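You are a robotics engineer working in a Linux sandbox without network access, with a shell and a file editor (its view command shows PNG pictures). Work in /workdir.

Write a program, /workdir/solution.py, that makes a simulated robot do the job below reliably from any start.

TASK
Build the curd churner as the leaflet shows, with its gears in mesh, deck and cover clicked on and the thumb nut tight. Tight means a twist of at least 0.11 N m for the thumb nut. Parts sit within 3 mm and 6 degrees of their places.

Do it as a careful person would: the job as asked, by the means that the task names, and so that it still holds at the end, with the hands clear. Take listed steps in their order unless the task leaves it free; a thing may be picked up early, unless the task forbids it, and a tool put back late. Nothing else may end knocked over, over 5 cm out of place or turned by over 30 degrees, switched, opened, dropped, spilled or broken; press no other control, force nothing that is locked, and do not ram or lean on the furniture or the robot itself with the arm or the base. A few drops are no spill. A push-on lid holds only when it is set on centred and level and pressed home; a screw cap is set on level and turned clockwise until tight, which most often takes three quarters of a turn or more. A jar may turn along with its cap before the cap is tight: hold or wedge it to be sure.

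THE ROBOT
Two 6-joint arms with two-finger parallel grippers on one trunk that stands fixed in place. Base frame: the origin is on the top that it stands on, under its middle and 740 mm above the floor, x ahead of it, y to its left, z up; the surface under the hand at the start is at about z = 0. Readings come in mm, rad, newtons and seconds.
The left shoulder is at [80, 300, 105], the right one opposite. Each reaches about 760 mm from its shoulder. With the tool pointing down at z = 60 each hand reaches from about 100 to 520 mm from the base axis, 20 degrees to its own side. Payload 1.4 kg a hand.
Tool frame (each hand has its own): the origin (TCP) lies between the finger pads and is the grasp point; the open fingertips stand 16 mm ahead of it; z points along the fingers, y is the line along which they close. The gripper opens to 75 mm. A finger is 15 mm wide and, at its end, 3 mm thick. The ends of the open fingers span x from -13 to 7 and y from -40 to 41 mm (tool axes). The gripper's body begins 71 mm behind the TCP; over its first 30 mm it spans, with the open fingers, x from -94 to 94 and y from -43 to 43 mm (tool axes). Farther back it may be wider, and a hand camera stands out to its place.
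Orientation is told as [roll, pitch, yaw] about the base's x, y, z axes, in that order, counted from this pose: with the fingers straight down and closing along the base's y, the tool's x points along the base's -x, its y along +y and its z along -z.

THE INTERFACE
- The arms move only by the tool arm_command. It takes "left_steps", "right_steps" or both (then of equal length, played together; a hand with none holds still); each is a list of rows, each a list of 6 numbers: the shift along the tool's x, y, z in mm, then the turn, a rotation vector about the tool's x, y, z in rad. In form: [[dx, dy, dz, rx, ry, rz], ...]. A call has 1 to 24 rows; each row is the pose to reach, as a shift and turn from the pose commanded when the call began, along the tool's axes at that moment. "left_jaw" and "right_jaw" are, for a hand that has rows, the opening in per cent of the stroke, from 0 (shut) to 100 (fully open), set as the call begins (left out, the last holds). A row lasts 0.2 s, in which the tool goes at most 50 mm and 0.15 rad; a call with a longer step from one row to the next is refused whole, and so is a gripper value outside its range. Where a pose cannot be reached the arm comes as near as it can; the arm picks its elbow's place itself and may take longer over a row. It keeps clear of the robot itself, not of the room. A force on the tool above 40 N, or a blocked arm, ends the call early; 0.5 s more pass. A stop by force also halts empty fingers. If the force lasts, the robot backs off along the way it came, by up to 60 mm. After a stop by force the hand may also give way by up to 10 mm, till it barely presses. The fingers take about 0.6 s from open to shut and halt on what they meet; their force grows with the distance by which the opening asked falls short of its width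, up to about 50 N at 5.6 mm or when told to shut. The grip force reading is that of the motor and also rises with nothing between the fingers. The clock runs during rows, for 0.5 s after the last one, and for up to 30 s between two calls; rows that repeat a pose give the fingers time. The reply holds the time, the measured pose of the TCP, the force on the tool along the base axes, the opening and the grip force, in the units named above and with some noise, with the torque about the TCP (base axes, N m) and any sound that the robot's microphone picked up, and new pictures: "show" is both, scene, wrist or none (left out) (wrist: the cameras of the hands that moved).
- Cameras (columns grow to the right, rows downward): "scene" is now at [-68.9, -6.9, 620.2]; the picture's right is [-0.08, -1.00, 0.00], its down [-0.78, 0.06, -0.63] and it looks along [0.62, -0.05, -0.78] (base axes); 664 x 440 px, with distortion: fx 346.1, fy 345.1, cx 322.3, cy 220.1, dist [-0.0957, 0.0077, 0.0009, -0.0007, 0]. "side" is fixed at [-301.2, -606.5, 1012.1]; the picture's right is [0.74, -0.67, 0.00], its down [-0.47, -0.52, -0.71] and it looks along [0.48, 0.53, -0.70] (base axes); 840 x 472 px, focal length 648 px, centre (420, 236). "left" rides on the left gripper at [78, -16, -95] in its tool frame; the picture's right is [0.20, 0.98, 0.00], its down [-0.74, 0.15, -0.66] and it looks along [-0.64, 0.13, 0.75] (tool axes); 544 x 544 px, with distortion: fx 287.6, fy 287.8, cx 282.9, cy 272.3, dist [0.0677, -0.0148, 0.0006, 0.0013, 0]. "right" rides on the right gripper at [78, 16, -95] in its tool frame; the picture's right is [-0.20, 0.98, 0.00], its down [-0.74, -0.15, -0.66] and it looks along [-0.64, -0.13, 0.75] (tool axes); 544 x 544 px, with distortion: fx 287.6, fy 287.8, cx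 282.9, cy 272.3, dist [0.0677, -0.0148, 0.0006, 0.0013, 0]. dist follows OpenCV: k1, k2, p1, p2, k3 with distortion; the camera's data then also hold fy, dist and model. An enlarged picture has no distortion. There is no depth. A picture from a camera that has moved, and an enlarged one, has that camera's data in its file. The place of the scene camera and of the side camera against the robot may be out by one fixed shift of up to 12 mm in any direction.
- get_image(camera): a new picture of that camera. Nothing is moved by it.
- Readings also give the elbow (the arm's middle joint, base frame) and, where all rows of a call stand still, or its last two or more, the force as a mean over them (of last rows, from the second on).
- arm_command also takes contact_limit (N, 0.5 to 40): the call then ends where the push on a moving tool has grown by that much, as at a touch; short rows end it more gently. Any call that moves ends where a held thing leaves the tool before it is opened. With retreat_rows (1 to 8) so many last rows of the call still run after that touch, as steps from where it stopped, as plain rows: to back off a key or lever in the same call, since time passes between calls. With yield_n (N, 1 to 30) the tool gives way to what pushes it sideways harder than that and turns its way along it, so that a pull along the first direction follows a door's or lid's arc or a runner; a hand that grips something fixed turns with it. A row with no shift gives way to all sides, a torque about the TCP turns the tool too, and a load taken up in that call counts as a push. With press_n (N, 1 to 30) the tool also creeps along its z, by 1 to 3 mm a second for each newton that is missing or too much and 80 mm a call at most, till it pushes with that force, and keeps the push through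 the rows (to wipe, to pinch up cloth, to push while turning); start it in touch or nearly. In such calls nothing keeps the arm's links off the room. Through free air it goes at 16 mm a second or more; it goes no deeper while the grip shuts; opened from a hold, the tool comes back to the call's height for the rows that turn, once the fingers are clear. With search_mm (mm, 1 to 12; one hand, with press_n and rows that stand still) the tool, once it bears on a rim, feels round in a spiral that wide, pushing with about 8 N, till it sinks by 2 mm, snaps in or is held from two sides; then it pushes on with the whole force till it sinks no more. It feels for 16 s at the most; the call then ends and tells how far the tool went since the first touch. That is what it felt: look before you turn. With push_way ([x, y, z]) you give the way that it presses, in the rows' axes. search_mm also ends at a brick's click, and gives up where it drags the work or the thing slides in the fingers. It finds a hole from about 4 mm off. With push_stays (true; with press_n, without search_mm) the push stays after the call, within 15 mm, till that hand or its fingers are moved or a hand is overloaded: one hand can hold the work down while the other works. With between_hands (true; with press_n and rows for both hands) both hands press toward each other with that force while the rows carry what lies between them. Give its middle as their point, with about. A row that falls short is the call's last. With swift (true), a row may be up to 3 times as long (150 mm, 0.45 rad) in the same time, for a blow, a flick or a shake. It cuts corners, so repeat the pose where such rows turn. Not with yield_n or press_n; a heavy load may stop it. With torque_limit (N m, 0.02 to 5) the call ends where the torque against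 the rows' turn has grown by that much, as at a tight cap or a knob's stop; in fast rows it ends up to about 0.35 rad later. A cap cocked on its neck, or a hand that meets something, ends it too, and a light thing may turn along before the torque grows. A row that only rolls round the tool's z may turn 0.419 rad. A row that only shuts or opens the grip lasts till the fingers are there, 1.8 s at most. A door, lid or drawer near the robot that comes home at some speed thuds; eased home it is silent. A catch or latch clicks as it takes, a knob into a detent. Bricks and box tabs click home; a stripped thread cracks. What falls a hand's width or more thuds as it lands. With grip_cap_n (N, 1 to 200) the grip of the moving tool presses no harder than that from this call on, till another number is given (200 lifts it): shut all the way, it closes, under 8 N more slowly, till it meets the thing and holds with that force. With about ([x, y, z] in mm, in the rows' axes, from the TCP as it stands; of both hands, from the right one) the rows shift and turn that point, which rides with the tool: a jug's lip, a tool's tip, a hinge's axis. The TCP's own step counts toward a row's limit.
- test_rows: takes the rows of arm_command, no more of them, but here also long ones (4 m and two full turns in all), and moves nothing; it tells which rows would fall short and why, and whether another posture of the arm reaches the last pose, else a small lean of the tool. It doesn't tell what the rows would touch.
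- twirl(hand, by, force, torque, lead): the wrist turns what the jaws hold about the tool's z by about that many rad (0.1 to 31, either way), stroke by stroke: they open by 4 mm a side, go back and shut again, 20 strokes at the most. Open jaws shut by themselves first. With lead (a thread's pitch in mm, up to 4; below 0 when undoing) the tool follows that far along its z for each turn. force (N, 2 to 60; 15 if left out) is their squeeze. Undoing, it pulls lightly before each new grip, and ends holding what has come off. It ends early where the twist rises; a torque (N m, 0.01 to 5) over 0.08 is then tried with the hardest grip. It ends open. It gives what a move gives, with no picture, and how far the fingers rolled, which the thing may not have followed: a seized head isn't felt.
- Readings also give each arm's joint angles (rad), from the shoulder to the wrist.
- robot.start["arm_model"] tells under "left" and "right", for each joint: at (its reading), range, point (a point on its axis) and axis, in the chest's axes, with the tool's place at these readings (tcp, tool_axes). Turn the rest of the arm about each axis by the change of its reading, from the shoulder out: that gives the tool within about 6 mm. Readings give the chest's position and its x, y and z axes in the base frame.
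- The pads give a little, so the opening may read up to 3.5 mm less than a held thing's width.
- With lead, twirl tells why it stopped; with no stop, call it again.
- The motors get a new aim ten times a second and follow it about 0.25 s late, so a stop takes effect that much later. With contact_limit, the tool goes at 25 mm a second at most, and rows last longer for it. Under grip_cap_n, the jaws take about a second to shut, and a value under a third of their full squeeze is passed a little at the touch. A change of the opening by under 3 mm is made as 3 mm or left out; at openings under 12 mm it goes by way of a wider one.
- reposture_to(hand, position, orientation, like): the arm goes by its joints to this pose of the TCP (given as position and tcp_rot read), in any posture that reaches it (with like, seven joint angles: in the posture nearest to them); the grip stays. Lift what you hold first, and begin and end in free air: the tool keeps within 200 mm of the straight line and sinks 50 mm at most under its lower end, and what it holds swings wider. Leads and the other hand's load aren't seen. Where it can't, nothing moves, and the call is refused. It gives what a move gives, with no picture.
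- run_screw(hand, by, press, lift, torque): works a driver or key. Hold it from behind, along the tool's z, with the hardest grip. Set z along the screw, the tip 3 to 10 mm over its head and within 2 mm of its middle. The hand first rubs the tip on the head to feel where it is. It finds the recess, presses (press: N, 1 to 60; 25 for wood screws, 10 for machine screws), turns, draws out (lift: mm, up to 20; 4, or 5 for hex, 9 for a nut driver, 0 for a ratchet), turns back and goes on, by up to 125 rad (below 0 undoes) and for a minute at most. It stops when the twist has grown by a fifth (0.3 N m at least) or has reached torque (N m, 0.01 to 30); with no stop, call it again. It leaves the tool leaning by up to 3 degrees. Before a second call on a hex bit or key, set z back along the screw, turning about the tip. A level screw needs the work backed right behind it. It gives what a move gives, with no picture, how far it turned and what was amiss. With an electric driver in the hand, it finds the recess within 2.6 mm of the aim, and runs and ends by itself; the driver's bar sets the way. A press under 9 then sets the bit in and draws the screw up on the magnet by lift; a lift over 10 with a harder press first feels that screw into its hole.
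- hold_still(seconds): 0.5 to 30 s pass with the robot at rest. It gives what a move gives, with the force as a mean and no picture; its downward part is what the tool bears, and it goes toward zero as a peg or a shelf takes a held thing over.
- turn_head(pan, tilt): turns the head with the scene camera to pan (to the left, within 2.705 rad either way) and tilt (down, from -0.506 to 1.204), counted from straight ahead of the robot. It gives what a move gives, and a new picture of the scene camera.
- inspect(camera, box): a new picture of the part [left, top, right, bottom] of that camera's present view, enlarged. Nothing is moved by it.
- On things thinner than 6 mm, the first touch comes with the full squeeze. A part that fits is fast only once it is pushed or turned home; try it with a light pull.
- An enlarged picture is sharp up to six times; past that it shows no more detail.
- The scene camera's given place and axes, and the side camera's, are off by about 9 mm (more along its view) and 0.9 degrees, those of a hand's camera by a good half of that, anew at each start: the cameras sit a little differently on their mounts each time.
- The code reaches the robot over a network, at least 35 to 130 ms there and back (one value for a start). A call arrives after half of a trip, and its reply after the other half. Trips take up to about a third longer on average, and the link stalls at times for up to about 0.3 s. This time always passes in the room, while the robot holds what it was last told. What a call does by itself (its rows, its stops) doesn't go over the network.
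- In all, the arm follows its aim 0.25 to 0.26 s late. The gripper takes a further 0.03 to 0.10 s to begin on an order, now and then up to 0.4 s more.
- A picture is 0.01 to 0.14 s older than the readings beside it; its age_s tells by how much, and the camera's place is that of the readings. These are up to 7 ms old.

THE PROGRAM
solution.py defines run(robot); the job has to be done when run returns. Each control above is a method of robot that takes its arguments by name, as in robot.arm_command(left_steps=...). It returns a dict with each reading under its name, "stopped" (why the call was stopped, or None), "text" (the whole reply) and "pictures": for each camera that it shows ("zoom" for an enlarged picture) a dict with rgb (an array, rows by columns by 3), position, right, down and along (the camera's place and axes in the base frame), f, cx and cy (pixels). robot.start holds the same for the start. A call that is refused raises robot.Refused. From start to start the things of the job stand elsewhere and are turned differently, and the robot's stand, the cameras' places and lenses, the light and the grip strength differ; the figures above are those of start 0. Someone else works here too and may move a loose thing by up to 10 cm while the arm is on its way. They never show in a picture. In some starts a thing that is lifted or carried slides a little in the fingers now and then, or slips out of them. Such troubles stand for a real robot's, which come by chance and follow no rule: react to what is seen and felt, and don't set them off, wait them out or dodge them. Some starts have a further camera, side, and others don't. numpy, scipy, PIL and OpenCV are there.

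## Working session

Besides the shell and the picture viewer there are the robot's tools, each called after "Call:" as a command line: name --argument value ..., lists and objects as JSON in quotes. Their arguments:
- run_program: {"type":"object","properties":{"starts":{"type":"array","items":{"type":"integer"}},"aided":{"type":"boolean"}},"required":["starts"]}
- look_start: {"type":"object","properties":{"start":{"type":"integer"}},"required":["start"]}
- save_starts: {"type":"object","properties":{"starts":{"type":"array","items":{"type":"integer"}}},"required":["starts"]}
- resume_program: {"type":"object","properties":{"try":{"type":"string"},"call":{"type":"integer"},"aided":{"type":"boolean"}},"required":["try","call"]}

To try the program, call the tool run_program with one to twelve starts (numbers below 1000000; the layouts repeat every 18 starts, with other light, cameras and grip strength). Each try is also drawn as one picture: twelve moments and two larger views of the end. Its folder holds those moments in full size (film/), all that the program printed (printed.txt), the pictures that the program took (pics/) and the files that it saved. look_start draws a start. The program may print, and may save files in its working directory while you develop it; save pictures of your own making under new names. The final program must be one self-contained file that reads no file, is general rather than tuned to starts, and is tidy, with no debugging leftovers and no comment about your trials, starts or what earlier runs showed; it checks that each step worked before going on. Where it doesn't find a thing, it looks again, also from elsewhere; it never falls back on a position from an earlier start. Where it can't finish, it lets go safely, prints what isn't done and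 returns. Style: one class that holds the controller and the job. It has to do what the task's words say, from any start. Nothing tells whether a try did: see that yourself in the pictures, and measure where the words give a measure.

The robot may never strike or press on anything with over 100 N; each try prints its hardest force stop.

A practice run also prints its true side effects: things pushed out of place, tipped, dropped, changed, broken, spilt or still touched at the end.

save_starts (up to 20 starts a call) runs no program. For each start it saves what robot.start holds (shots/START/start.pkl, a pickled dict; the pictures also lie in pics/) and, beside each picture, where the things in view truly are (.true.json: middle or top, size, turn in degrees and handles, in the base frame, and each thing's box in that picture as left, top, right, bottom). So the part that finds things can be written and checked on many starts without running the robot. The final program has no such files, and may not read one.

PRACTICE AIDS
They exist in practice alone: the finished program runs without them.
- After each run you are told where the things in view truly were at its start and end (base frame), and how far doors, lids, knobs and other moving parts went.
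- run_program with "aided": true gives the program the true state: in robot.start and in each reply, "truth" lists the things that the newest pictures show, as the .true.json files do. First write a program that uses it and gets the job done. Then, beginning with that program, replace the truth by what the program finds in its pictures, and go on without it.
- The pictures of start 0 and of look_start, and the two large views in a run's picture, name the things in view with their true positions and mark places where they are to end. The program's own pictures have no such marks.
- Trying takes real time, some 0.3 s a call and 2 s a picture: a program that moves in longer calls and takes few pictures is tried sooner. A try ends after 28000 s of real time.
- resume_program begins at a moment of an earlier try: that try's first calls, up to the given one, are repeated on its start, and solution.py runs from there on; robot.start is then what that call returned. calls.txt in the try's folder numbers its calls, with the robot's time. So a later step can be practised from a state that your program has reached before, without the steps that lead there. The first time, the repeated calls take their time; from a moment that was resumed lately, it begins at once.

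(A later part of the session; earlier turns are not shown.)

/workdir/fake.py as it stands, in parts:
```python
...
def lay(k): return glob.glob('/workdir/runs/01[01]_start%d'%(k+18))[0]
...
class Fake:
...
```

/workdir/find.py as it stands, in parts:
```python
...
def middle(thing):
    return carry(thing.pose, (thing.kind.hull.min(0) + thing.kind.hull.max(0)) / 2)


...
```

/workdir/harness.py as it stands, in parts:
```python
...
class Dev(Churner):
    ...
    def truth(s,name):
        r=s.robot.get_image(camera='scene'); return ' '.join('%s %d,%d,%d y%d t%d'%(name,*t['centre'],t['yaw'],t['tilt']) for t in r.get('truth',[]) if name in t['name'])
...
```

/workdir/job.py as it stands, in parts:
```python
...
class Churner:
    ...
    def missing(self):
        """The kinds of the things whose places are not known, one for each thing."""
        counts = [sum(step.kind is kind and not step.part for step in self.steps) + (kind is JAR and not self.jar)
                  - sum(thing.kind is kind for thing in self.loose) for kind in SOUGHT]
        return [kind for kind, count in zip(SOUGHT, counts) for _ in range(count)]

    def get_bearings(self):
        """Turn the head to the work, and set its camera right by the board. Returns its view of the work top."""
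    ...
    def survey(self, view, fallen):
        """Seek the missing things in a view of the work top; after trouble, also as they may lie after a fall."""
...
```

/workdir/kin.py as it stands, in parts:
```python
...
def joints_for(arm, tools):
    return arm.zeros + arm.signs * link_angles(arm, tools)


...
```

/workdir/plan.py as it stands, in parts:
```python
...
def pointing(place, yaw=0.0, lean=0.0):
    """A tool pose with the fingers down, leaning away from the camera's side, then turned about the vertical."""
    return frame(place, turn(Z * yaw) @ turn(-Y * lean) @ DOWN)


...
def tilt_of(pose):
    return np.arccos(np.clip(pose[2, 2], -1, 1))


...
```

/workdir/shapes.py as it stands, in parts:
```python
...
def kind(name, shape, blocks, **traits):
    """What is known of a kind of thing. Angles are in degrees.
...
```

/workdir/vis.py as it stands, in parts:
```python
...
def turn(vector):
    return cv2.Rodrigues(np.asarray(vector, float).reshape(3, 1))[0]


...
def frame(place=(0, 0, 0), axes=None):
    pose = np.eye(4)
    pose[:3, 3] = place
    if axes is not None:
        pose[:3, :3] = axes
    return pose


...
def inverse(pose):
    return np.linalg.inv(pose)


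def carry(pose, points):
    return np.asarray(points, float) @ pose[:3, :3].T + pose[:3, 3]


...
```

```bash
cd /workdir && cat shapes.py find.py
```

```text
from kin import *

BOARD_TOP = 9.0
PINS = [(-20.2, 18.0), (-20.2, -18.0)]
POST = (14.0, 0.0)
PEGS = [(-205.1, -85.2), (-130.2, -85.2)]
TIP = 15.4
FINGER = np.array([(-55, 7, -66, 3, 23), (-43.3, 6.97, -56.3, 2.52, 20.14), (-27, 6.9, -42.3, 1.64, 13.33),
                   (-12.2, 6.68, -28.9, 0.73, 7.3), (-3.3, 6.39, -21, 0.18, 5.89), (3.6, 6.44, -15.3, 0, 4.62),
                   (13.9, 6.32, -6, 0, 2.87), (15.3, 6.04, -4.2, 0, 2.41)])


def slab(x0, x1, half, heights):
    return [np.array([[x1, half, z], [x0, half, z], [x0, -half, z], [x1, -half, z]], float) for z in heights]


def square(profile):
    return lathe([(half * 2 ** 0.5, z) for half, z in profile], n=4, phase=np.pi / 4)


def block(half, low, high, corner=None, at=(0, 0), wall=0.0):
    """An upright prism that the hands keep clear of; a round one unless a corner radius is given."""
    half = np.ones(2) * half
    return [*at, *half, half.min() if corner is None else corner, low, high, wall]


def kind(name, shape, blocks, **traits):
    """What is known of a kind of thing. Angles are in degrees.

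    colour, patch, mark: its colour, how large a patch of it may look (mm2), and the middle of that patch;
    looks: in how many turns it is sought standing, and after what turn it looks the same;
    tilts, lying, fallen: how it may lean on the board's edge, how it may lie, and how else after a fall;
    aliases: poses that are easily mistaken for its own; drop: from what tilt it rights itself when let go;
    grips, rough: where it may be held, as x, width, lowest and highest z; the rough ones only to turn it over."""
    usual = dict(name=name, shape=shape, blocks=np.array(blocks), hull=shape.points, tilts=(), lying=(), fallen=(),
                 aliases=(), drop=0, grips=(), rough=())
    return Record(**{**usual, **traits})


def tipped(axis, *angles):
    return [turn(axis * np.radians(angle)) for angle in angles]


def beater_blades():
    side = np.array([(2, 4.6), (13, 4.6), (15.1, 5.5), (16, 7.6), (16, 28.2), (15.6, 29.2), (14.7, 30.1), (2, 36.3)])
    faces = [np.c_[side[:, 0], np.full(len(side), y), side[:, 1]] for y in (1, -1)]
    return [[face @ turn(Z * quarter * np.pi / 2).T for face in faces] for quarter in range(4)]


def obstacle(*blocks):
    return Record(blocks=np.array(blocks), shape=None)


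BOARD = kind('board', mesh([slab(-380, 380, 150, (-BOARD_TOP, 0))]),
             [block((380, 150), -50, 0, 0), block(2000, -50, -BOARD_TOP, 0)])
PEG = kind('peg', mesh([lathe([(3, 0), (3, 14)], n=16)]), [block(3, 0, 14)])
BACKDROP = obstacle(block((400, 50), 0, 350, 0, (0, 50)))
STOCK = obstacle(*(block(200, -BOARD_TOP, 90, 0, (600 * side, 370)) for side in (1, -1)))
FOOT = obstacle(block(48, 0, 150), block((42, 112), 0, 20, 0))
UNKNOWN = obstacle(block((380, 180), 0, 135, 0))
TRUNK = obstacle(block(70, 0, 700, at=(-50, 0)))
JAR = kind('jar',
           mesh([[rounded(53.5, 49.4, 23.3, z) for z in (0, 6.2)]]
                + [lathe([(2.9, 8), (2.9, 19.9), (1.8, 21.5)], n=16, at=pin) for pin in PINS],
                [[rounded(49.9, 45.8, 19.7, 6.25)], [rounded(51, 47, 21, 70.2)], [rounded(48.6, 44.6, 18.6, 70.2)]]),
           [block((53.5, 49.4), 0, 8, 23), block((51, 47), 0, 70, 21, wall=2.4)],
           colour='teal', patch=(600, 4e4), mark=(0, 0, 6), looks=(48, 360))
BEATER = kind('beater',
              mesh([lathe([(7.55, 0), (7.55, 17.6), (5, 18.6)], n=24), lathe([(4.1, 18.6), (4.1, 67)], n=24),
                    square([(2.85, 67), (2.85, 81.5), (1.36, 84)]), *beater_blades()]),
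              [block(7.55, 0, 18), block((16, 1), 4.6, 33), block((1, 16), 4.6, 33), block(4.1, 0, 84)],
              colour='white', patch=(130, 3000), mark=(0, 0, 28), looks=(6, 90), grips=[(0, 8.2, 42, 67)],
              lying=[turn(Y * np.pi / 2) @ roll for roll in tipped(Z, 0, 45)])
DECK = kind('deck',
            mesh([[rounded(53.9 - inset, 49.9 - inset, 23.8 - inset, z)
                   for inset, z in ((0, 0), (0, 30.15), (2.8, 30.15), (2.8, 10.5))],
                  lathe([(3.9, 10.5), (3.9, 56), (2.95, 56.8), (2.95, 66)], n=24, at=POST),
                  *([ring(4.3, 10.5, at=pin)] for pin in PINS)]),
            [block((54, 50), 0, 10.6, 24), block((54, 50), 0, 30.3, 24, wall=2.7), block(4, 0, 66.5, at=POST)],
            colour='teal', patch=(3000, 4e4), mark=(0, 0, 15), looks=(48, 360), grips=[(POST[0], 7.9, 30, 57)],
            drop=45)
SMALL_GEAR = kind('small gear',
                  mesh([[teeth(12, [(9.8, 1.58), (12, 1.4), (14, 0.54)], z) for z in (0, 8)],
                        lathe([(7.5, 8), (7.5, 17)]), square([(3.05, 17)])]),
                  [block(14, 0, 8), block(7.5, 0, 17)], colour='yellow', patch=(80, 2200),
                  mark=(0, 0, 8), looks=(9, 90), tilts=(20, 36), grips=[(0, 15, 9, 17)],
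                  rough=[(0, 27.5, 0, 8)], fallen=tipped(Y, 90, 126, 180), drop=45,
                  aliases=[frame(axes=axes) for axes in tipped(Z, -30, 30)])
BIG_GEAR = kind('big gear',
                mesh([[teeth(26, [(23.8, 1.59), (26, 1.39), (28, 0.53)], z) for z in (0, 8)],
                      lathe([(8.9, 8), (8.9, 34.45)]), lathe([(7.7, 34.45), (7.7, 45.2)], n=6, phase=np.pi / 6),
                      [ring(4.15, 45.2)]]),
                [block(28, 0, 8), block(9, 0, 45.3)], colour='orange', patch=(700, 6000),
                mark=(0, 0, 10), looks=(10, 1800 / 26), tilts=(11, 19), grips=[(0, 18, 16, 34)],
                rough=[(0, 55.5, 0, 8)], fallen=tipped(Y, 119, 180), drop=45,
                aliases=[spin(Z * teeth * np.pi / 13) for teeth in range(-6, 7) if teeth])
COVER = kind('cover',
             mesh([lathe([(14.5, 7.6), (14.5, 18), (9.55, 18), (9.55, 7.6)], at=POST)],
                  [[rounded(54.2, 50.2, 24.1, z) for z in (4.4, 7.6)]]),
             [block((54, 50), 0, 7.6, 24), block(14.5, 0, 18, at=POST)], colour='teal', patch=(400, 4e4),
             hull=np.r_[rounded(51, 47, 21, 0), rounded(54, 50, 24, 7.6), ring(14.5, 18, at=POST)],
             mark=(*POST, 14), looks=(48, 360), grips=[(POST[0], 29, 8.8, 18)], drop=45)
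CRANK = kind('crank',
             mesh([lathe([(12, 0), (12, 10.8)]), [ring(7.94, 10.8, 6, phase=np.pi / 6)], slab(10, 48, 5.9, (0, 5.8)),
                   lathe([(9, 0), (9, 6.9), (6.4, 9.3), (6.6, 11.3), (9.3, 15.4), (9.3, 26.2), (8.3, 28.1),
                          (5.9, 28.9)], at=(52.1, 0))]),
             [block(12, 0, 10.8), block((26, 6), 0, 5.8, 0, (26, 0)), block(9.3, 0, 29, at=(52.1, 0))],
             colour='orange', patch=(150, 1400), mark=(52.1, 0, 16), looks=(48, 360), tilts=(12,),
             lying=tipped(X, 90, -90), fallen=[turn(X * np.pi) @ turn(Y * 0.31)],
             grips=[(0, 24, 1.5, 10.8), (52.1, 18.6, 13, 27)], drop=30)
NUT = kind('thumb nut', mesh([lathe([(13, 0), (13, 12.6), (11, 14.6)]), [ring(4.3, 0)[::-1]]]), [block(13, 0, 14.6)],
           colour='teal', patch=(250, 1600), mark=(0, 0, 8), looks=(1, 0), tilts=(20, 36),
           lying=tipped(Y, 90), aliases=[spin(X * np.pi, Z * 7.3)], grips=[(0, 26, 3, 13)], drop=45)


def fingers(opening, rows=FINGER[1:]):
    """The two fingers in the tool's frame."""
    rings = [np.array([[near, opening / 2 + inner, z], [near, opening / 2 + outer, z],
                       [far, opening / 2 + outer, z], [far, opening / 2 + inner, z]])
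             for z, near, far, inner, outer in rows]
    return mesh([rings, [(corners * [1, -1, 1])[::-1] for corners in rings]], crease=-2)


def tube(start, end, radius):
    """A round rod between two points."""
    along = unit(end - start)
    across = unit(np.cross(along, X if abs(along[0]) < 0.9 else Y))
    pose = frame(start, np.c_[across, np.cross(along, across), along])
    return [carry(pose, points) for points in lathe([(radius, 0), (radius, np.linalg.norm(end - start))], n=10)]


HOUSING = mesh([slab(-94, 15, 48, (-90, -54)), tube(np.array([-44, 0, -200.0]), np.array([-44, 0, -90.0]), 42)])
BRACKET = mesh([slab(0, 60, 22, (-135, -100)), slab(58, 98, 36, (-120, -76))])


def limbs(arm):
    """An arm's links, roughly, in the base frame."""
    tool, points, _ = chain(arm, arm.joints)
    stations = [points[0] * [1, 1, 0], points[0] + 75 * Z, *points[1:4], carry(tool, arm.wrist)]
    return mesh([tube(start - 25 * unit(end - start), end + 25 * unit(end - start), 48)
                 for start, end in zip(stations, stations[1:])])
from shapes import *


def body(kind, pose, info=None):
    """A thing in the picture; with an information matrix, fits may move it from this pose."""
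    return Record(kind=kind, shape=kind.shape, pose=pose, guess=pose, info=info, rides=None)


def blind(shape, pose=np.eye(4)):
    """Something that only hides things."""
    return Record(shape=shape, pose=pose, info=None)


def loosen(thing, shift, angle, about=None):
    """Let fits move a thing by about so many mm and degrees, along and about the axes of a given frame."""
    slopes = np.eye(6)
    if about is not None:
        slopes = np.kron(np.eye(2), about[:3, :3].T) @ lever(thing.pose[:3, 3], about[:3, 3])
    thing.guess, thing.info = thing.pose, slopes.T @ spread(shift, angle) @ slopes
    return thing


def levelled(pose, height):
    """The pose set upright at a height."""
    return frame([*pose[:2, 3], height], turn(Z * np.arctan2(pose[1, 0] - pose[0, 1], pose[0, 0] + pose[1, 1])))


def middle(thing):
    return carry(thing.pose, (thing.kind.hull.min(0) + thing.kind.hull.max(0)) / 2)


def ray(view, pixel):
    return unit(view.rig.pose[:3, :3] @ np.r_[(pixel - view.centre) / view.f, 1])


def at_height(view, pixel, height):
    eye, way = view.rig.pose[:3, 3], ray(view, pixel)
    return eye + way * (height - eye[2]) / way[2]


def stitched(pictures, focal):
    """One picture out of enlarged pictures of the same camera."""
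    corners = np.array([(np.array([[0, 0], picture['rgb'].shape[1::-1]]) - [picture['cx'], picture['cy']])
                        * focal / picture['f'] for picture in pictures])
    low, high = corners[:, 0].min(0), corners[:, 1].max(0)
    size = tuple((high - low).astype(int).tolist())
    total, weight = np.zeros((*size[::-1], 3), np.float32), np.zeros(size[::-1], np.float32)
    for picture, corner in zip(pictures, corners[:, 0]):
        scale = focal / picture['f']
        warp = np.c_[scale * np.eye(2), corner - low + (scale - 1) / 2]
        inside = np.pad(np.ones(np.array(picture['rgb'].shape[:2]) - 4, np.float32), 2)
        share = cv2.warpAffine(cv2.distanceTransform(inside.astype(np.uint8), cv2.DIST_C, 3) ** 2, warp, size)
        total += share[..., None] * cv2.warpAffine(picture['rgb'], warp, size, flags=cv2.INTER_CUBIC)
        weight += share
    return dict(pictures[0], rgb=total / np.maximum(weight, 1e-6)[..., None], f=focal, cx=-low[0], cy=-low[1])


def chroma(view):
    """How red and how yellow each pixel is."""
    tone = np.log(cv2.GaussianBlur(view.rgb.astype(np.float32), (0, 0), 1.0) + 16)
    return tone[..., :2] - tone[..., 1:]


def from_above(view, image, xs, ys):
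    """An image of the view, sampled on a grid at the height of the board."""
    grid = np.stack(np.meshgrid(xs, ys, [BOARD_TOP], indexing='ij'), -1)[:, :, 0]
    return cv2.remap(image, (project(view, grid) - 0.5).astype(np.float32), None, cv2.INTER_LINEAR)


def find_board(view):
    """The grey board on the wooden top, roughly."""
    cell, best = 4.0, (-np.inf,)
    xs, ys = np.arange(100, 640, cell), np.arange(-540, 640, cell)
    tint = from_above(view, chroma(view), xs, ys)
    grey = np.float32(tint[..., 1] < np.mean(np.percentile(tint[..., 1], [15, 85]))) - 0.5
    for yaw in np.radians(np.arange(-20, 21, 2)) - np.pi / 2:
        spots = np.stack(np.meshgrid(np.arange(-60, 61), np.arange(-115, 116), [0], indexing='ij'), -1)[:, :, 0]
        beyond = (np.abs(cell * spots @ turn(Z * yaw))[..., :2] - [380, 150]).max(-1)
        score = cv2.filter2D(grey, -1, np.float32((np.abs(beyond) < 20) * -np.sign(beyond)),
                             borderType=cv2.BORDER_CONSTANT)
        row, column = np.unravel_index(score.argmax(), score.shape)
        if score.max() > best[0]:
            best = (score.max(), frame([xs[row], ys[column], BOARD_TOP], turn(Z * yaw)))
    return best[1]


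def work_area(view):
    """The pixels of a view that show the part of the top where the things of the job may lie."""
    pixels = np.stack(np.meshgrid(*map(np.arange, view.size)), -1)
    rays = np.dstack([(pixels - view.centre) / view.f, np.ones(pixels.shape[:2])]) @ view.rig.pose[:3, :3].T
    x, y, height = view.rig.pose[:3, 3] - 10 * Z
    reach = height / np.maximum(-rays[..., 2], 1e-3)
    return np.uint8((np.abs(x + reach * rays[..., 0] - 300) < 245) & (np.abs(y + reach * rays[..., 1] - 50) < 520))


def colour_masks(view, board):
    """Where a view shows each of the parts' colours, judged against the grey of the board."""
    spots = project(view, carry(board.pose, [(x, y, 0) for x in range(-360, 361, 20) for y in range(-130, 131, 20)]))
    columns, rows = spots[((spots > 0) & (spots < view.size)).all(1)].astype(int).T
    tint = chroma(view)
    red, yellow = (tint - (np.median(tint[rows, columns], axis=0) if len(rows) else 0)).transpose(2, 0, 1)
    orange = (red - 0.6 * yellow > 0.14) & (red > 0.24)
    bright = cv2.morphologyEx(cv2.GaussianBlur(view.tone[..., 0], (0, 0), 1.5), cv2.MORPH_TOPHAT, np.ones((45, 45))) > 0.25
    masks = {'teal': red < -0.2, 'orange': orange, 'yellow': (yellow - 0.5 * red > 0.42) & ~orange,
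             'white': (np.hypot(red - 0.07, yellow - 0.125) < 0.07) | bright & (np.hypot(red, yellow) < 0.15)}
    return {name: cv2.morphologyEx(np.uint8(mask), cv2.MORPH_OPEN, np.ones((3, 3))) for name, mask in masks.items()}


def ground(board, points, inset=2.0):
    """The height of what lies under the points: the board, or the top that it lies on."""
    local = np.abs(carry(inverse(board.pose), points)[..., :2])
    return BOARD_TOP * (local < np.array([380, 150]) - inset).all(-1)


def rest_on_ray(view, thing, pixel, board):
    """Slide a thing along a line of sight till it rests on the board or beside it."""
    around = carry(thing.pose, thing.kind.hull) - middle(thing)
    heights = -around[:, 2].min() + np.linspace(BOARD_TOP, 0, 7)
    places = np.array([at_height(view, pixel, height) for height in heights])
    points = places[:, None] + around
    touching = (points[..., 2] - ground(board, points)).min(1) < 0.8
    return frame(places[touching.argmax()] - middle(thing)) @ thing.pose


def resting_turns(kind, place, board, fallen):
    """The ways that a thing of this kind may be turned as it lies near a place."""
    def around(count, period=360):
        return tipped(Z, *np.arange(count) * period / count)

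    upright = around(*kind.looks)
    turns = upright + [axes @ lying for lying in [*kind.lying, *(kind.fallen if fallen else ())] for axes in around(36)]
    local = carry(inverse(board.pose), place)
    for axis, half in ((0, 380), (1, 150)):
        if abs(abs(local[axis]) - half) < 1.5 * np.abs(kind.shape.points[:, :2]).max() + 5:
            edge = np.cross(Z, board.pose[:3, axis]) * np.sign(local[axis])
            turns += [tilt @ axes for tilt in tipped(edge, *kind.tilts) for axes in upright]
    return turns


def edge_maps(view, low, high, shrink):
    """For a window of a view, shrunk: how clearly each pixel is an edge in each of eight directions."""
    size = np.ceil((high - low) / shrink).astype(int)
    warp = np.c_[np.eye(2), -low].astype(float)
    window = cv2.warpAffine(view.tone, warp, tuple((size * shrink).tolist()), borderMode=cv2.BORDER_REPLICATE)
    window = cv2.GaussianBlur(cv2.resize(window, tuple(size.tolist()), interpolation=cv2.INTER_AREA), (0, 0), 0.5)
    by_x, by_y = cv2.Sobel(window, -1, 1, 0) / 8, cv2.Sobel(window, -1, 0, 1) / 8
    xx, yy, xy = (by_x ** 2).sum(2), (by_y ** 2).sum(2), (by_x * by_y).sum(2)
    angles = np.arange(8)[:, None, None] * np.pi / 4
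    return np.float32((np.cos(angles) * (xx - yy) + np.sin(angles) * 2 * xy) / (xx + yy + 0.03 ** 2))


def match(view, things, reach, blinds=(), grain=1.4):
    """For each of some like guesses: how well its edges fit when shifted by up to so many mm, and that pixel shift."""
    scale = view.f / np.linalg.norm(middle(things[0]) - view.rig.pose[:3, 3])
    shrink = max(1, int(round(grain * scale)))
    span = int(reach * scale / shrink) + 1
    wide = Record(**{**vars(view), 'centre': view.centre + span * shrink, 'size': view.size + 2 * span * shrink})
    edges = [edge_pixels(view, thing.pose, outline(wide, thing, blinds, 1.8 * shrink)) for thing in things]
    spots = np.concatenate([pixels for pixels, _ in edges] + [view.size[None] / 2] * (not len(edges[0][0])))
    low = spots.min(0).astype(int) - (span + 1) * shrink
    maps = edge_maps(view, low, spots.max(0) + (span + 2) * shrink, shrink)
    windows = np.lib.stride_tricks.sliding_window_view(maps, (2 * span + 1,) * 2, axis=(1, 2))
    results = []
    for pixels, normals in edges:
        column, row = ((pixels - low) / shrink).astype(int).T - span
        way = np.round(np.arctan2(normals[:, 1], normals[:, 0]) * 8 / np.pi).astype(int) % 8
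        score = windows[way, row, column].sum(0) / (len(way) + 20)
        results.append((float(score.max()), (np.array(np.unravel_index(score.argmax(), score.shape))[::-1] - span) * shrink))
    return results


def matches(view, thing, poses, reach, blinds, grain=1.4):
    """Some poses of a thing, each shifted across the line of sight to where it fits best; the best one first."""
    guesses, eye, shifted = [Record(**{**vars(thing), 'pose': pose}) for pose in poses], view.rig.pose[:3, 3], []
    for guess, (score, shift) in zip(guesses, match(view, guesses, reach, blinds, grain)):
        sight = ray(view, project(view, middle(guess)) + shift)
        shifted.append((score, spin(np.cross(unit(middle(guess) - eye), sight), eye) @ guess.pose))
    return [pose for _, pose in sorted(shifted, key=lambda entry: -entry[0])]


def place_camera(view, thing, seen, reaches, others=(), riders=()):
    """Fit a camera to a thing, from each of some poses that the thing seems to have. Returns the agreement.

    The riders are blinds that move with the camera."""
    rig, start, fits = view.rig, view.rig.pose, []
    for pose in seen:
        rig.pose = thing.pose @ inverse(pose) @ start
        blinds = [*others, *(blind(rider.shape, rig.pose @ inverse(start) @ rider.pose) for rider in riders)]
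        settle([view], [thing], reaches, blinds)
        fits.append((agreement(view, thing, blinds)[0], rig.pose, rig.doubt))
    share, rig.pose, rig.doubt = max(fits, key=lambda fit: fit[0])
    return share


def place_thing(view, thing, poses, reaches, blinds):
    """Fit a thing from each of some poses and keep the best fit. Returns the agreement."""
    fits = []
    for thing.pose in poses:
        settle([view], [thing], reaches, blinds)
        fits.append((agreement(view, thing, blinds)[0], thing.pose, thing.doubt))
    share, thing.pose, thing.doubt = max(fits, key=lambda fit: fit[0])
    return share


def support(views, thing, blinds):
    """How well some views together bear out a thing."""
    shares, counts = np.array([agreement(view, thing, blinds, 6) for view in views]).T
    return shares @ counts / (counts.sum() + 10)


def resolve_aliases(views, thing, reaches, blinds):
    """Of the poses that look almost alike, give a fitted thing the one that the views bear out best."""
    still = [Record(**{**vars(view), 'rig': rig_at(view.rig.pose)}) for view in views]
    fits = [(support(still, body(thing.kind, thing.pose @ alias), blinds), alias) for alias in [frame(), *thing.kind.aliases]]
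    aliases = [alias for _, alias in sorted(fits, key=lambda fit: -fit[0])[:2]]
    rivals = [loosen(body(thing.kind, thing.pose @ alias), 1, 2) for alias in aliases]
    for rival in rivals:
        settle(still, [rival], reaches, blinds)
    best = np.argmax([support(still, rival, blinds) for rival in rivals])
    slopes = lever(rivals[best].pose[:3, 3], thing.pose[:3, 3])
    thing.pose, thing.guess, thing.info = rivals[best].pose, thing.guess @ aliases[best], slopes.T @ thing.info @ slopes
    settle(views, [thing], reaches, blinds)


def fit_resting(view, thing, board, blinds=(), reaches=(3, 2.5, 2, 1.5, 1, 0.7)):
    """Fit a thing that lies on the board or beside it. Returns how well the view bears it out."""
    free = thing.pose[2, 2] < 0.999
    settle([view], [loosen(thing, [5, 5, 0.3], [6, 6, 8] if free else [0.1, 0.1, 8], frame(middle(thing)))], reaches, blinds)
    thing.pose, thing.info = rest_on_ray(view, thing, project(view, middle(thing)), board), None
    return agreement(view, thing, blinds)[0]


def silhouette(view, thing):
    mask, points = np.zeros(view.size[::-1], np.uint8), carry(thing.pose, thing.shape.points)
    ahead = carry(inverse(view.rig.pose), points)[thing.shape.faces, 2].min(1) > 15
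    for corners in np.round(project(view, points)).astype(np.int32)[thing.shape.faces[ahead]]:
        cv2.fillConvexPoly(mask, corners, 1)
    return mask


def best_candidate(view, kind, mask, board, blinds, fallen):
    """The best fit of a kind of thing to any patch of its colour, as (agreement, body)."""
    fits = [(0.0, None)]
    _, _, boxes, centres = cv2.connectedComponentsWithStats(cv2.dilate(mask, np.ones((5, 5))))
    for box, centre in zip(boxes[1:], centres[1:]):
        place = at_height(view, centre, 20)
        grain = np.linalg.norm(place - view.rig.pose[:3, 3]) / view.f
        if not kind.patch[0] < box[4] * grain ** 2 < kind.patch[1]:
            continue
        guesses = [body(kind, frame(axes=axes)) for axes in resting_turns(kind, place, board, fallen)]
        for guess in guesses:
            guess.pose = rest_on_ray(view, guess, centre, board)
            guess.pose = rest_on_ray(view, guess, centre + project(view, middle(guess))
                                     - project(view, carry(guess.pose, kind.mark)), board)
        size = np.ptp(kind.shape.points, axis=0).max()
        results = match(view, guesses, max(0.3 * size, (box[2:4].max() * grain - 0.6 * size) / 2), blinds)
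        for index in np.argsort([-score for score, _ in results])[:6]:
            guess = guesses[index]
            guess.pose = rest_on_ray(view, guess, project(view, middle(guess)) + results[index][1], board)
            fits.append((fit_resting(view, guess, board, blinds), guess))
    return max(fits, key=lambda fit: fit[0])
```

```bash
cd /workdir && cat vis.py; cat lg.sh lo.sh tile.py
```

```text
import cv2
import numpy as np
from types import SimpleNamespace as Record
from scipy.spatial.transform import Rotation

X, Y, Z = np.eye(3)


def turn(vector):
    return cv2.Rodrigues(np.asarray(vector, float).reshape(3, 1))[0]


def rotvec(matrix):
    return Rotation.from_matrix(matrix[:3, :3]).as_rotvec()


def frame(place=(0, 0, 0), axes=None):
    pose = np.eye(4)
    pose[:3, 3] = place
    if axes is not None:
        pose[:3, :3] = axes
    return pose


def spin(vector, about=(0, 0, 0)):
    axes = turn(vector)
    return frame(about - axes @ about, axes)


def inverse(pose):
    return np.linalg.inv(pose)


def carry(pose, points):
    return np.asarray(points, float) @ pose[:3, :3].T + pose[:3, 3]


def offset(pose, origin):
    """Shift and turn, along the outer axes, that lead from origin to pose."""
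    return np.r_[pose[:3, 3] - origin[:3, 3], rotvec(pose[:3, :3] @ origin[:3, :3].T)]


def nudged(pose, step):
    return frame(pose[:3, 3] + step[:3], turn(step[3:]) @ pose[:3, :3])


def lever(origin, point):
    """The matrix that tells a small shift and turn of a rigid thing at one point from those at another."""
    matrix = np.eye(6)
    matrix[:3, 3:] = np.cross(np.eye(3), point - origin).T
    return matrix


def unit(vector):
    return vector / (np.linalg.norm(vector, axis=-1, keepdims=True) + 1e-12)


def ring(radius, z, n=36, at=(0, 0), phase=0.0):
    angle = phase + np.arange(n) * 2 * np.pi / n
    return np.c_[at[0] + radius * np.cos(angle), at[1] + radius * np.sin(angle), np.full(n, z)]


def lathe(profile, **how):
    return [ring(radius, z, **how) for radius, z in profile]


def rounded(half_x, half_y, radius, z, at=(0, 0)):
    angle = (np.arange(4)[:, None] + np.linspace(0, 1, 8)).ravel() * np.pi / 2
    corner = np.repeat([[1, 1], [-1, 1], [-1, -1], [1, -1]], 8, axis=0) * [half_x - radius, half_y - radius]
    return np.c_[at + corner + radius * np.c_[np.cos(angle), np.sin(angle)], np.full(32, z)]


def teeth(count, flank, z, phase=0.0):
    """Outline of a gear; flank lists (radius, half width) of a tooth from root to tip."""
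    radius, half = np.array(flank, float).T
    side = np.arcsin(half / radius)
    angle = (phase + np.arange(count)[:, None] * 2 * np.pi / count + np.r_[-side, side[::-1]]).ravel()
    radius = np.tile(np.r_[radius, radius[::-1]], count)
    return np.c_[radius * np.cos(angle), radius * np.sin(angle), np.full(len(angle), z)]


def mesh(solids, clear=(), crease=0.72):
    """Triangles and edges of lofted solids. A solid of one ring is a mark, such as the mouth of a hole."""
    points, faces, opaque = [], [], []
    for index, rings in enumerate(list(solids) + list(clear)):
        first, n = len(points), len(rings[0])
        points += list(np.concatenate(rings)) + [rings[0].mean(0), rings[-1].mean(0)]
        here, ahead = first + np.arange(n), first + (np.arange(n) + 1) % n
        top = n * (len(rings) - 1)
        new = [np.c_[here + top, ahead + top, np.full(n, len(points) - 1)]]
        if top:
            new.append(np.c_[ahead, here, np.full(n, len(points) - 2)])
        for low in range(0, top, n):
            new += [np.c_[here + low, ahead + low, ahead + low + n], np.c_[here + low, ahead + low + n, here + low + n]]
        faces += new
        opaque += [index < len(solids) and top > 0] * n * len(new)
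    points, faces = np.array(points), np.concatenate(faces)
    corners = points[faces]
    normals = unit(np.cross(corners[:, 1] - corners[:, 0], corners[:, 2] - corners[:, 0]))
    beside = {}
    for index, (a, b, c) in enumerate(faces.tolist()):
        for pair in ((a, b), (b, c), (c, a)):
            beside.setdefault((min(pair), max(pair)), []).append(index)
    edges = np.array([pair + (near[0], near[-1]) for pair, near in beside.items()])
    bend = np.where(edges[:, 2] == edges[:, 3], -1, (normals[edges[:, 2]] * normals[edges[:, 3]]).sum(1))
    keep = bend < 0.9999
    return Record(points=points, faces=faces, normals=normals, opaque=np.array(opaque),
                  edges=edges[keep], sharp=bend[keep] < crease)


def merged(bodies, origin):
    """One mesh out of the bodies' meshes, in the frame of the given pose."""
    points, faces, normals, edges = [], [], [], []
    for body in bodies:
        pose, first_point, first_face = inverse(origin) @ body.pose, sum(map(len, points)), sum(map(len, faces))
        points.append(carry(pose, body.shape.points))
        faces.append(body.shape.faces + first_point)
        normals.append(body.shape.normals @ pose[:3, :3].T)
        edges.append(body.shape.edges + [first_point, first_point, first_face, first_face])
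    points, faces, normals, edges, opaque, sharp = map(np.concatenate, (
        points, faces, normals, edges, [body.shape.opaque for body in bodies], [body.shape.sharp for body in bodies]))
    return Record(points=points, faces=faces, normals=normals, opaque=opaque, edges=edges, sharp=sharp)


def rig_at(pose, info=None, **more):
    """A camera's place; with an information matrix, fits may move it."""
    return Record(pose=pose, guess=pose, info=info, rides=None, **more)


def as_view(picture, rig=None):
    """A picture made ready for measuring: brightness and two colour channels on a log scale."""
    tone = np.log(picture['rgb'].astype(np.float32) + 16)
    tone = tone @ np.float32([[1 / 3, 0.8, 0.4], [1 / 3, -0.8, 0.4], [1 / 3, 0, -0.8]])
    left, _, right = np.linalg.svd(np.array([picture[name] for name in ('right', 'down', 'along')]).T)
    read = frame(picture['position'], left @ right)
    return Record(rgb=picture['rgb'], tone=tone, f=picture['f'], centre=np.array([picture['cx'], picture['cy']]),
                  size=np.array(tone.shape[1::-1]), read=read, rig=rig or rig_at(read))


def project(view, points):
    local = carry(inverse(view.rig.pose), points)
    return view.centre + view.f * local[..., :2] / np.maximum(local[..., 2:], 1)


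def hidden(eye, points, bodies, slack=0.5):
    """Which points the bodies hide from the eye."""
    rays, covered = (points - eye).astype(np.float32), np.zeros(len(points), bool)
    length = np.linalg.norm(rays, axis=1)
    for body in bodies:
        corner = (carry(body.pose, body.shape.points) - eye).astype(np.float32)
        middle = (corner.min(0) + corner.max(0)) / 2
        near = np.linalg.norm(np.cross(rays, middle), axis=1) / length < np.linalg.norm(corner - middle, axis=1).max()
        a, b, c = corner[body.shape.faces[body.shape.opaque]].transpose(1, 0, 2)
        sides = np.stack([np.cross(b, a), np.cross(c, b), np.cross(a, c)])
        volume = (sides[0] * c).sum(1)
        sides, volume = sides[:, volume > 1e-3], volume[volume > 1e-3]
        near &= ~covered
        if near.any() and len(volume):
            share = sides @ rays[near].T
            ahead = share.sum(0) * (1 - slack / length[near]) > volume[:, None]
            covered[near] = ((share.min(0) > 0) & ahead).any(0)
    return covered


def outline(view, body, others=(), spacing=5.0):
    """Samples of the edges of a body that a view shows: points and directions in the body's frame."""
    shape = body.shape
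    eye = carry(inverse(body.pose), view.rig.pose[:3, 3])
    front = (shape.normals * (eye - shape.points[shape.faces[:, 0]])).sum(1) > 0
    one, two = front[shape.edges[:, 2]], front[shape.edges[:, 3]]
    shown = (one != two) | (shape.sharp & one)
    edges = shape.edges[shown]
    pixels = project(view, carry(body.pose, shape.points))
    length = np.linalg.norm(pixels[edges[:, 1]] - pixels[edges[:, 0]], axis=1).clip(1e-6, 4000)
    total = np.cumsum(length)
    marks = np.arange(spacing / 2, total[-1] if len(total) else 0, spacing)
    which = np.searchsorted(total, marks)
    part = 1 - (total[which] - marks) / length[which]
    start, way = shape.points[edges[which, 0]], shape.points[edges[which, 1]] - shape.points[edges[which, 0]]
    points = start + part[:, None] * way
    world = carry(body.pose, points)
    pixels = project(view, world)
    keep = ((pixels > 4) & (pixels < view.size - 5)).all(1) & ((world - view.rig.pose[:3, 3]) @ view.rig.pose[:3, 2] > 20)
    keep[keep] = ~hidden(view.rig.pose[:3, 3], world[keep], [body, *(other for other in others if other is not body)])
    return Record(points=points[keep], ways=unit(way[keep]))


def edge_pixels(view, pose, samples):
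    world = carry(pose, samples.points)
    pixels = project(view, world)
    along = unit(project(view, world + 0.01 * samples.ways @ pose[:3, :3].T) - pixels)
    return pixels, np.c_[-along[:, 1], along[:, 0]]


def edge_offsets(view, pixels, normals, reach):
    """For each sample: how far along its normal the picture has an edge, and how clear that edge is."""
    steps = np.arange(-np.ceil(2 * reach) - 2, np.ceil(2 * reach) + 2.1)
    along = np.c_[normals[:, 1], -normals[:, 0]]
    profile = 0
    for slide in (-2, -1, 0, 1, 2):
        spots = (pixels + slide * along)[:, None] + steps[:, None] * normals[:, None] - 0.5
        profile = profile + cv2.remap(view.tone, spots.astype(np.float32), None, cv2.INTER_LINEAR,
                                      borderMode=cv2.BORDER_REPLICATE) / 5
    profile = cv2.GaussianBlur(profile, (5, 1), 0.8)
    slope = np.linalg.norm(profile[:, 2:] - profile[:, :-2], axis=2)
    before, middle, after = slope[:, :-2], slope[:, 1:-1], slope[:, 2:]
    clear = middle ** 2 / (middle ** 2 + 0.04 ** 2)
    merit = ((middle >= before) & (middle > after)) * clear * middle ** 0.3 * np.exp(-0.5 * (steps[2:-2] / reach) ** 2)
    rows, best = np.arange(len(pixels)), merit.argmax(1)
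    before, middle, after = before[rows, best], middle[rows, best], after[rows, best]
    fine = 0.5 * (before - after) / np.minimum(before - 2 * middle + after, -1e-6)
    return steps[2:-2][best] + fine.clip(-0.5, 0.5), clear[rows, best] * (merit[rows, best] > 0)


def spread(shift, angle):
    """Information matrix for a pose known to so many mm and degrees (one number, or one for each axis)."""
    return np.diag(np.r_[np.ones(3) * shift, np.ones(3) * np.radians(angle)] ** -2.0)


def settle(views, bodies, reaches, blinds=(), spacing=5.0):
    """Fit the poses of the bodies and cameras that have a prior to the edges in the views.

    Views of one camera share a rig. Returns the information matrix of each fitted pose."""
    rigs = list({id(view.rig): view.rig for view in views}.values())
    loose = [thing for thing in rigs + list(bodies) if thing.info is not None]
    slot = {id(thing): slice(6 * index, 6 * index + 6) for index, thing in enumerate(loose)}
    samples = {}
    for turn_, reach in enumerate(reaches):
        rows = []
        for view in views:
            for body in bodies:
                if turn_ % 3 == 0:
                    samples[id(view), id(body)] = outline(view, body, [*bodies, *blinds], spacing)
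                found = samples[id(view), id(body)]
                if len(found.points):
                    rows.append(edge_rows(view, body, found, reach, slot))
        matrix, pull = np.zeros((6 * len(loose),) * 2), np.zeros(6 * len(loose))
        for thing in loose:
            slopes, guess = np.zeros((6, len(pull))), thing.guess
            slopes[:, slot[id(thing)]] = np.eye(6)
            if id(thing.rides) in slot:
                guess = thing.rides.pose @ inverse(thing.rides.guess) @ guess
                slopes[:, slot[id(thing.rides)]] = -lever(thing.rides.pose[:3, 3], thing.pose[:3, 3])
            matrix += slopes.T @ thing.info @ slopes
            pull -= slopes.T @ thing.info @ offset(thing.pose, guess)
        step, total = np.zeros(len(pull)), matrix
        if rows:
            slopes, gaps, weights, scales = (np.concatenate(column) for column in zip(*rows))
            for width in (1.2, 0.8, 0.6):
                weighted = slopes.T * (weights * spacing / 20 / (1 + ((gaps - slopes @ step) / (width * scales)) ** 2) ** 2)
                total = matrix + weighted @ slopes
                step = np.linalg.solve(total, pull + weighted @ gaps)
        for thing in loose:
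            thing.pose = nudged(thing.pose, step[slot[id(thing)]])
    doubt = np.linalg.inv(total)
    for thing in loose:
        thing.doubt = doubt[slot[id(thing)], slot[id(thing)]]


def edge_rows(view, body, samples, reach, slot):
    """Least-squares rows, in mm, that draw the samples of a body onto the edges of a view."""
    camera = view.rig.pose
    world = carry(body.pose, samples.points)
    local = carry(inverse(camera), world)
    grain = local[:, 2] / view.f
    pixels, normals = edge_pixels(view, body.pose, samples)
    span = max(1.3, min(reach / np.median(grain), 25))
    gaps, clear = edge_offsets(view, pixels, normals, span)
    push = np.c_[normals, -(normals * local[:, :2]).sum(1) / local[:, 2]] @ camera[:3, :3].T
    slopes = np.zeros((len(gaps), 6 * len(slot)))
    for thing, sign in ((body, 1), (view.rig, -1)):
        if id(thing) in slot:
            slopes[:, slot[id(thing)]] += sign * np.c_[push, np.cross(world - thing.pose[:3, 3], push)]
    return slopes, gaps * grain, clear / ((0.5 * grain) ** 2 + 0.15 ** 2), span * grain


def agreement(view, body, others=(), spacing=4.0):
    """The share of a body's visible edges that the picture bears out, and how many samples there were."""
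    samples = outline(view, body, others, spacing)
    if not len(samples.points):
        return 0.0, 0
    grain = np.linalg.norm(body.pose[:3, 3] - view.rig.pose[:3, 3]) / view.f
    span = max(1.2, 0.3 / grain)
    gaps, clear = edge_offsets(view, *edge_pixels(view, body.pose, samples), 1.5 * span)
    return float(np.mean(clear * np.exp(-0.5 * (gaps / (0.7 * span)) ** 2))), len(gaps)
#!/bin/bash
# lg.sh RUN [regex]
cat /workdir/runs/$1*/log.txt | sed 's/-0\.0/0/g; s/ 0\.0/ 0/g; s/\[0\.0/[0/g' | grep -E "${2:-.}" | cut -c1-${3:-150}
#!/bin/bash
# compact sequence of offsets: lo.sh RUN [from-regex]
/workdir/lg.sh $1 '^#' 200 | uniq | awk "/${2:-.}/,0" | awk '{if ($3=="off") printf "%s,%s,%s ",substr($4,2),$5,$6; else if ($3=="STEP") printf "\n%s %s %s %s: ",$1,$4,$5,$6; else if ($3=="press") printf "P%s ",$4; else if ($3=="heard:") printf "%s ",$4; else if ($4=="look") printf "L "}' | cut -c1-${3:-900}; echo
import sys, cv2, numpy as np
def tile(files, out, cols=2, w=None, labels=True):
    ims=[cv2.imread(f) if isinstance(f,str) else f for f in files]
    if w: ims=[cv2.resize(i,(w,int(i.shape[0]*w/i.shape[1])),interpolation=cv2.INTER_AREA if w<i.shape[1] else cv2.INTER_CUBIC) for i in ims]
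    H=max(i.shape[0] for i in ims); W=max(i.shape[1] for i in ims)
    rows=(len(ims)+cols-1)//cols
    o=np.zeros((rows*H,cols*W,3),np.uint8)
    for k,i in enumerate(ims):
        i=i.copy()
        if labels and isinstance(files[k],str):
            p=files[k].split('/')
            cv2.putText(i,(p[-3][-8:] if len(p)>2 else '')+'/'+p[-1][:-4],(4,14),0,0.45,(0,255,255),1)
        o[k//cols*H:k//cols*H+i.shape[0],k%cols*W:k%cols*W+i.shape[1]]=i
    cv2.imwrite(out,o)
if __name__=='__main__':
    tile(sys.argv[4:],sys.argv[1],int(sys.argv[2]),int(sys.argv[3]) or None)
```

```bash
cd /workdir && cat > t3.py <<'EOF'
# offline survey on the 18 layouts; saves the found poses in lay.pkl
import sys,time,pickle
from harness import *
from fake import *
from tile import tile
NM={'jar':'churner jar','deck':'gear deck','cover':'gear cover','crank':'churner crank','beater':'churner beater'}
class Off(Dev):
    def note(s,*a):
        if a[0]=='found': s.sc.append('%s %.0f'%(a[1][:3],100*a[2]))
    def show(s,*a): pass
    def take(s,r): s.reply=r
fallen=len(sys.argv)>1 and sys.argv[1]=='f'
out={}
for k in ([int(a) for a in sys.argv[1+fallen:]] or range(18)):
    F=Fake(k); F.Refused=ZeroDivisionError; s=Off(F); s.sc=[]
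    for arm in s.arms:
        arm.opening=75; arm.joints=joints_for(arm,pointing([-20,600*arm.side,230],1.83*arm.side,0.45))
    t0=time.time(); v=s.get_bearings(); t1=time.time(); T=truth(k)
    bt=[t for t in T if 'board' in t['name']][0]; W=frame([*bt['centre'][:2],9],turn(Z*np.radians(bt['yaw'])))@inverse(s.board.pose)
    s.survey(v,fallen); o=[]
    for b in [s.jar]+s.loose:
        c=carry(W,middle(b)); t=min([t for t in T if t['name']==NM.get(b.kind.name,b.kind.name)],key=lambda t:np.linalg.norm(t['centre']-c))
        e=np.linalg.norm(c-t['centre']); tl=np.degrees(tilt_of(b.pose))
        if e>3 or abs(tl-t['tilt'])>4: o.append('<%s e%.0f t%.0f/%.0f>'%(b.kind.name,e,tl,t['tilt']))
    print(k,'%.0f+%.0fs'%(t1-t0,time.time()-t1),' '.join(s.sc),[m.name for m in s.missing()],*o,flush=True)
    out[k]=(s.board.pose,[(b.kind.name,b.pose) for b in [s.jar]+s.loose])
if len(out)==18 and not fallen: pickle.dump(out,open('lay.pkl','wb'))
EOF
time python t3.py 2>&1 | tail -30
```

```text
0 2+10s dec 74 jar 77 big 77 cra 81 cov 62 thu 76 sma 83 sma 74 bea 72 bea 72 []
1 2+7s dec 78 jar 80 big 84 cra 87 cov 60 thu 83 sma 83 sma 73 bea 79 bea 72 []
2 2+10s dec 79 jar 80 big 78 cra 85 cov 67 thu 82 sma 83 sma 79 bea 77 bea 68 []
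3 2+10s dec 80 jar 79 big 82 cra 88 cov 59 thu 80 sma 83 sma 80 bea 80 bea 74 []
4 2+12s dec 80 jar 77 big 80 cra 88 cov 59 thu 77 sma 85 sma 81 bea 72 bea 72 []
5 2+11s dec 81 jar 78 big 79 cra 82 cov 60 thu 79 sma 81 sma 80 bea 75 bea 75 []
6 2+8s dec 81 jar 76 big 83 cra 89 cov 60 thu 78 sma 83 sma 79 bea 78 bea 77 []
7 2+11s dec 84 jar 74 big 84 cra 85 cov 63 thu 78 sma 86 sma 82 bea 73 bea 70 []
8 2+10s dec 87 jar 78 big 82 cra 90 cov 62 thu 75 sma 82 sma 80 bea 80 bea 78 []
9 2+9s dec 78 jar 79 big 84 cra 88 cov 69 thu 80 sma 86 sma 80 bea 78 bea 78 []
10 2+10s dec 75 jar 79 big 80 cra 82 cov 62 thu 82 sma 82 sma 78 bea 78 bea 72 []
11 2+8s dec 81 jar 79 big 80 cra 88 cov 65 thu 83 sma 84 sma 82 bea 78 bea 77 []
12 2+10s dec 80 jar 79 big 78 cra 74 cov 60 thu 81 sma 85 sma 83 bea 78 bea 76 []
13 2+12s dec 78 jar 76 big 81 cra 86 cov 57 thu 81 sma 81 sma 80 bea 78 bea 77 []
14 2+8s dec 82 jar 81 big 83 cra 90 cov 66 thu 80 sma 83 sma 74 bea 77 bea 77 [] <small gear e1 t35/39>
15 2+11s dec 85 jar 77 big 81 cra 96 cov 64 thu 76 sma 84 sma 84 bea 77 bea 74 []
16 2+7s dec 82 jar 80 big 81 cra 82 cov 63 thu 82 sma 84 sma 84 bea 78 bea 77 []
17 2+13s dec 86 jar 74 big 82 cra 84 cov 62 thu 80 sma 86 sma 81 bea 78 bea 77 []
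real	3m39.680s
user	3m37.020s
sys	0m2.214s
```

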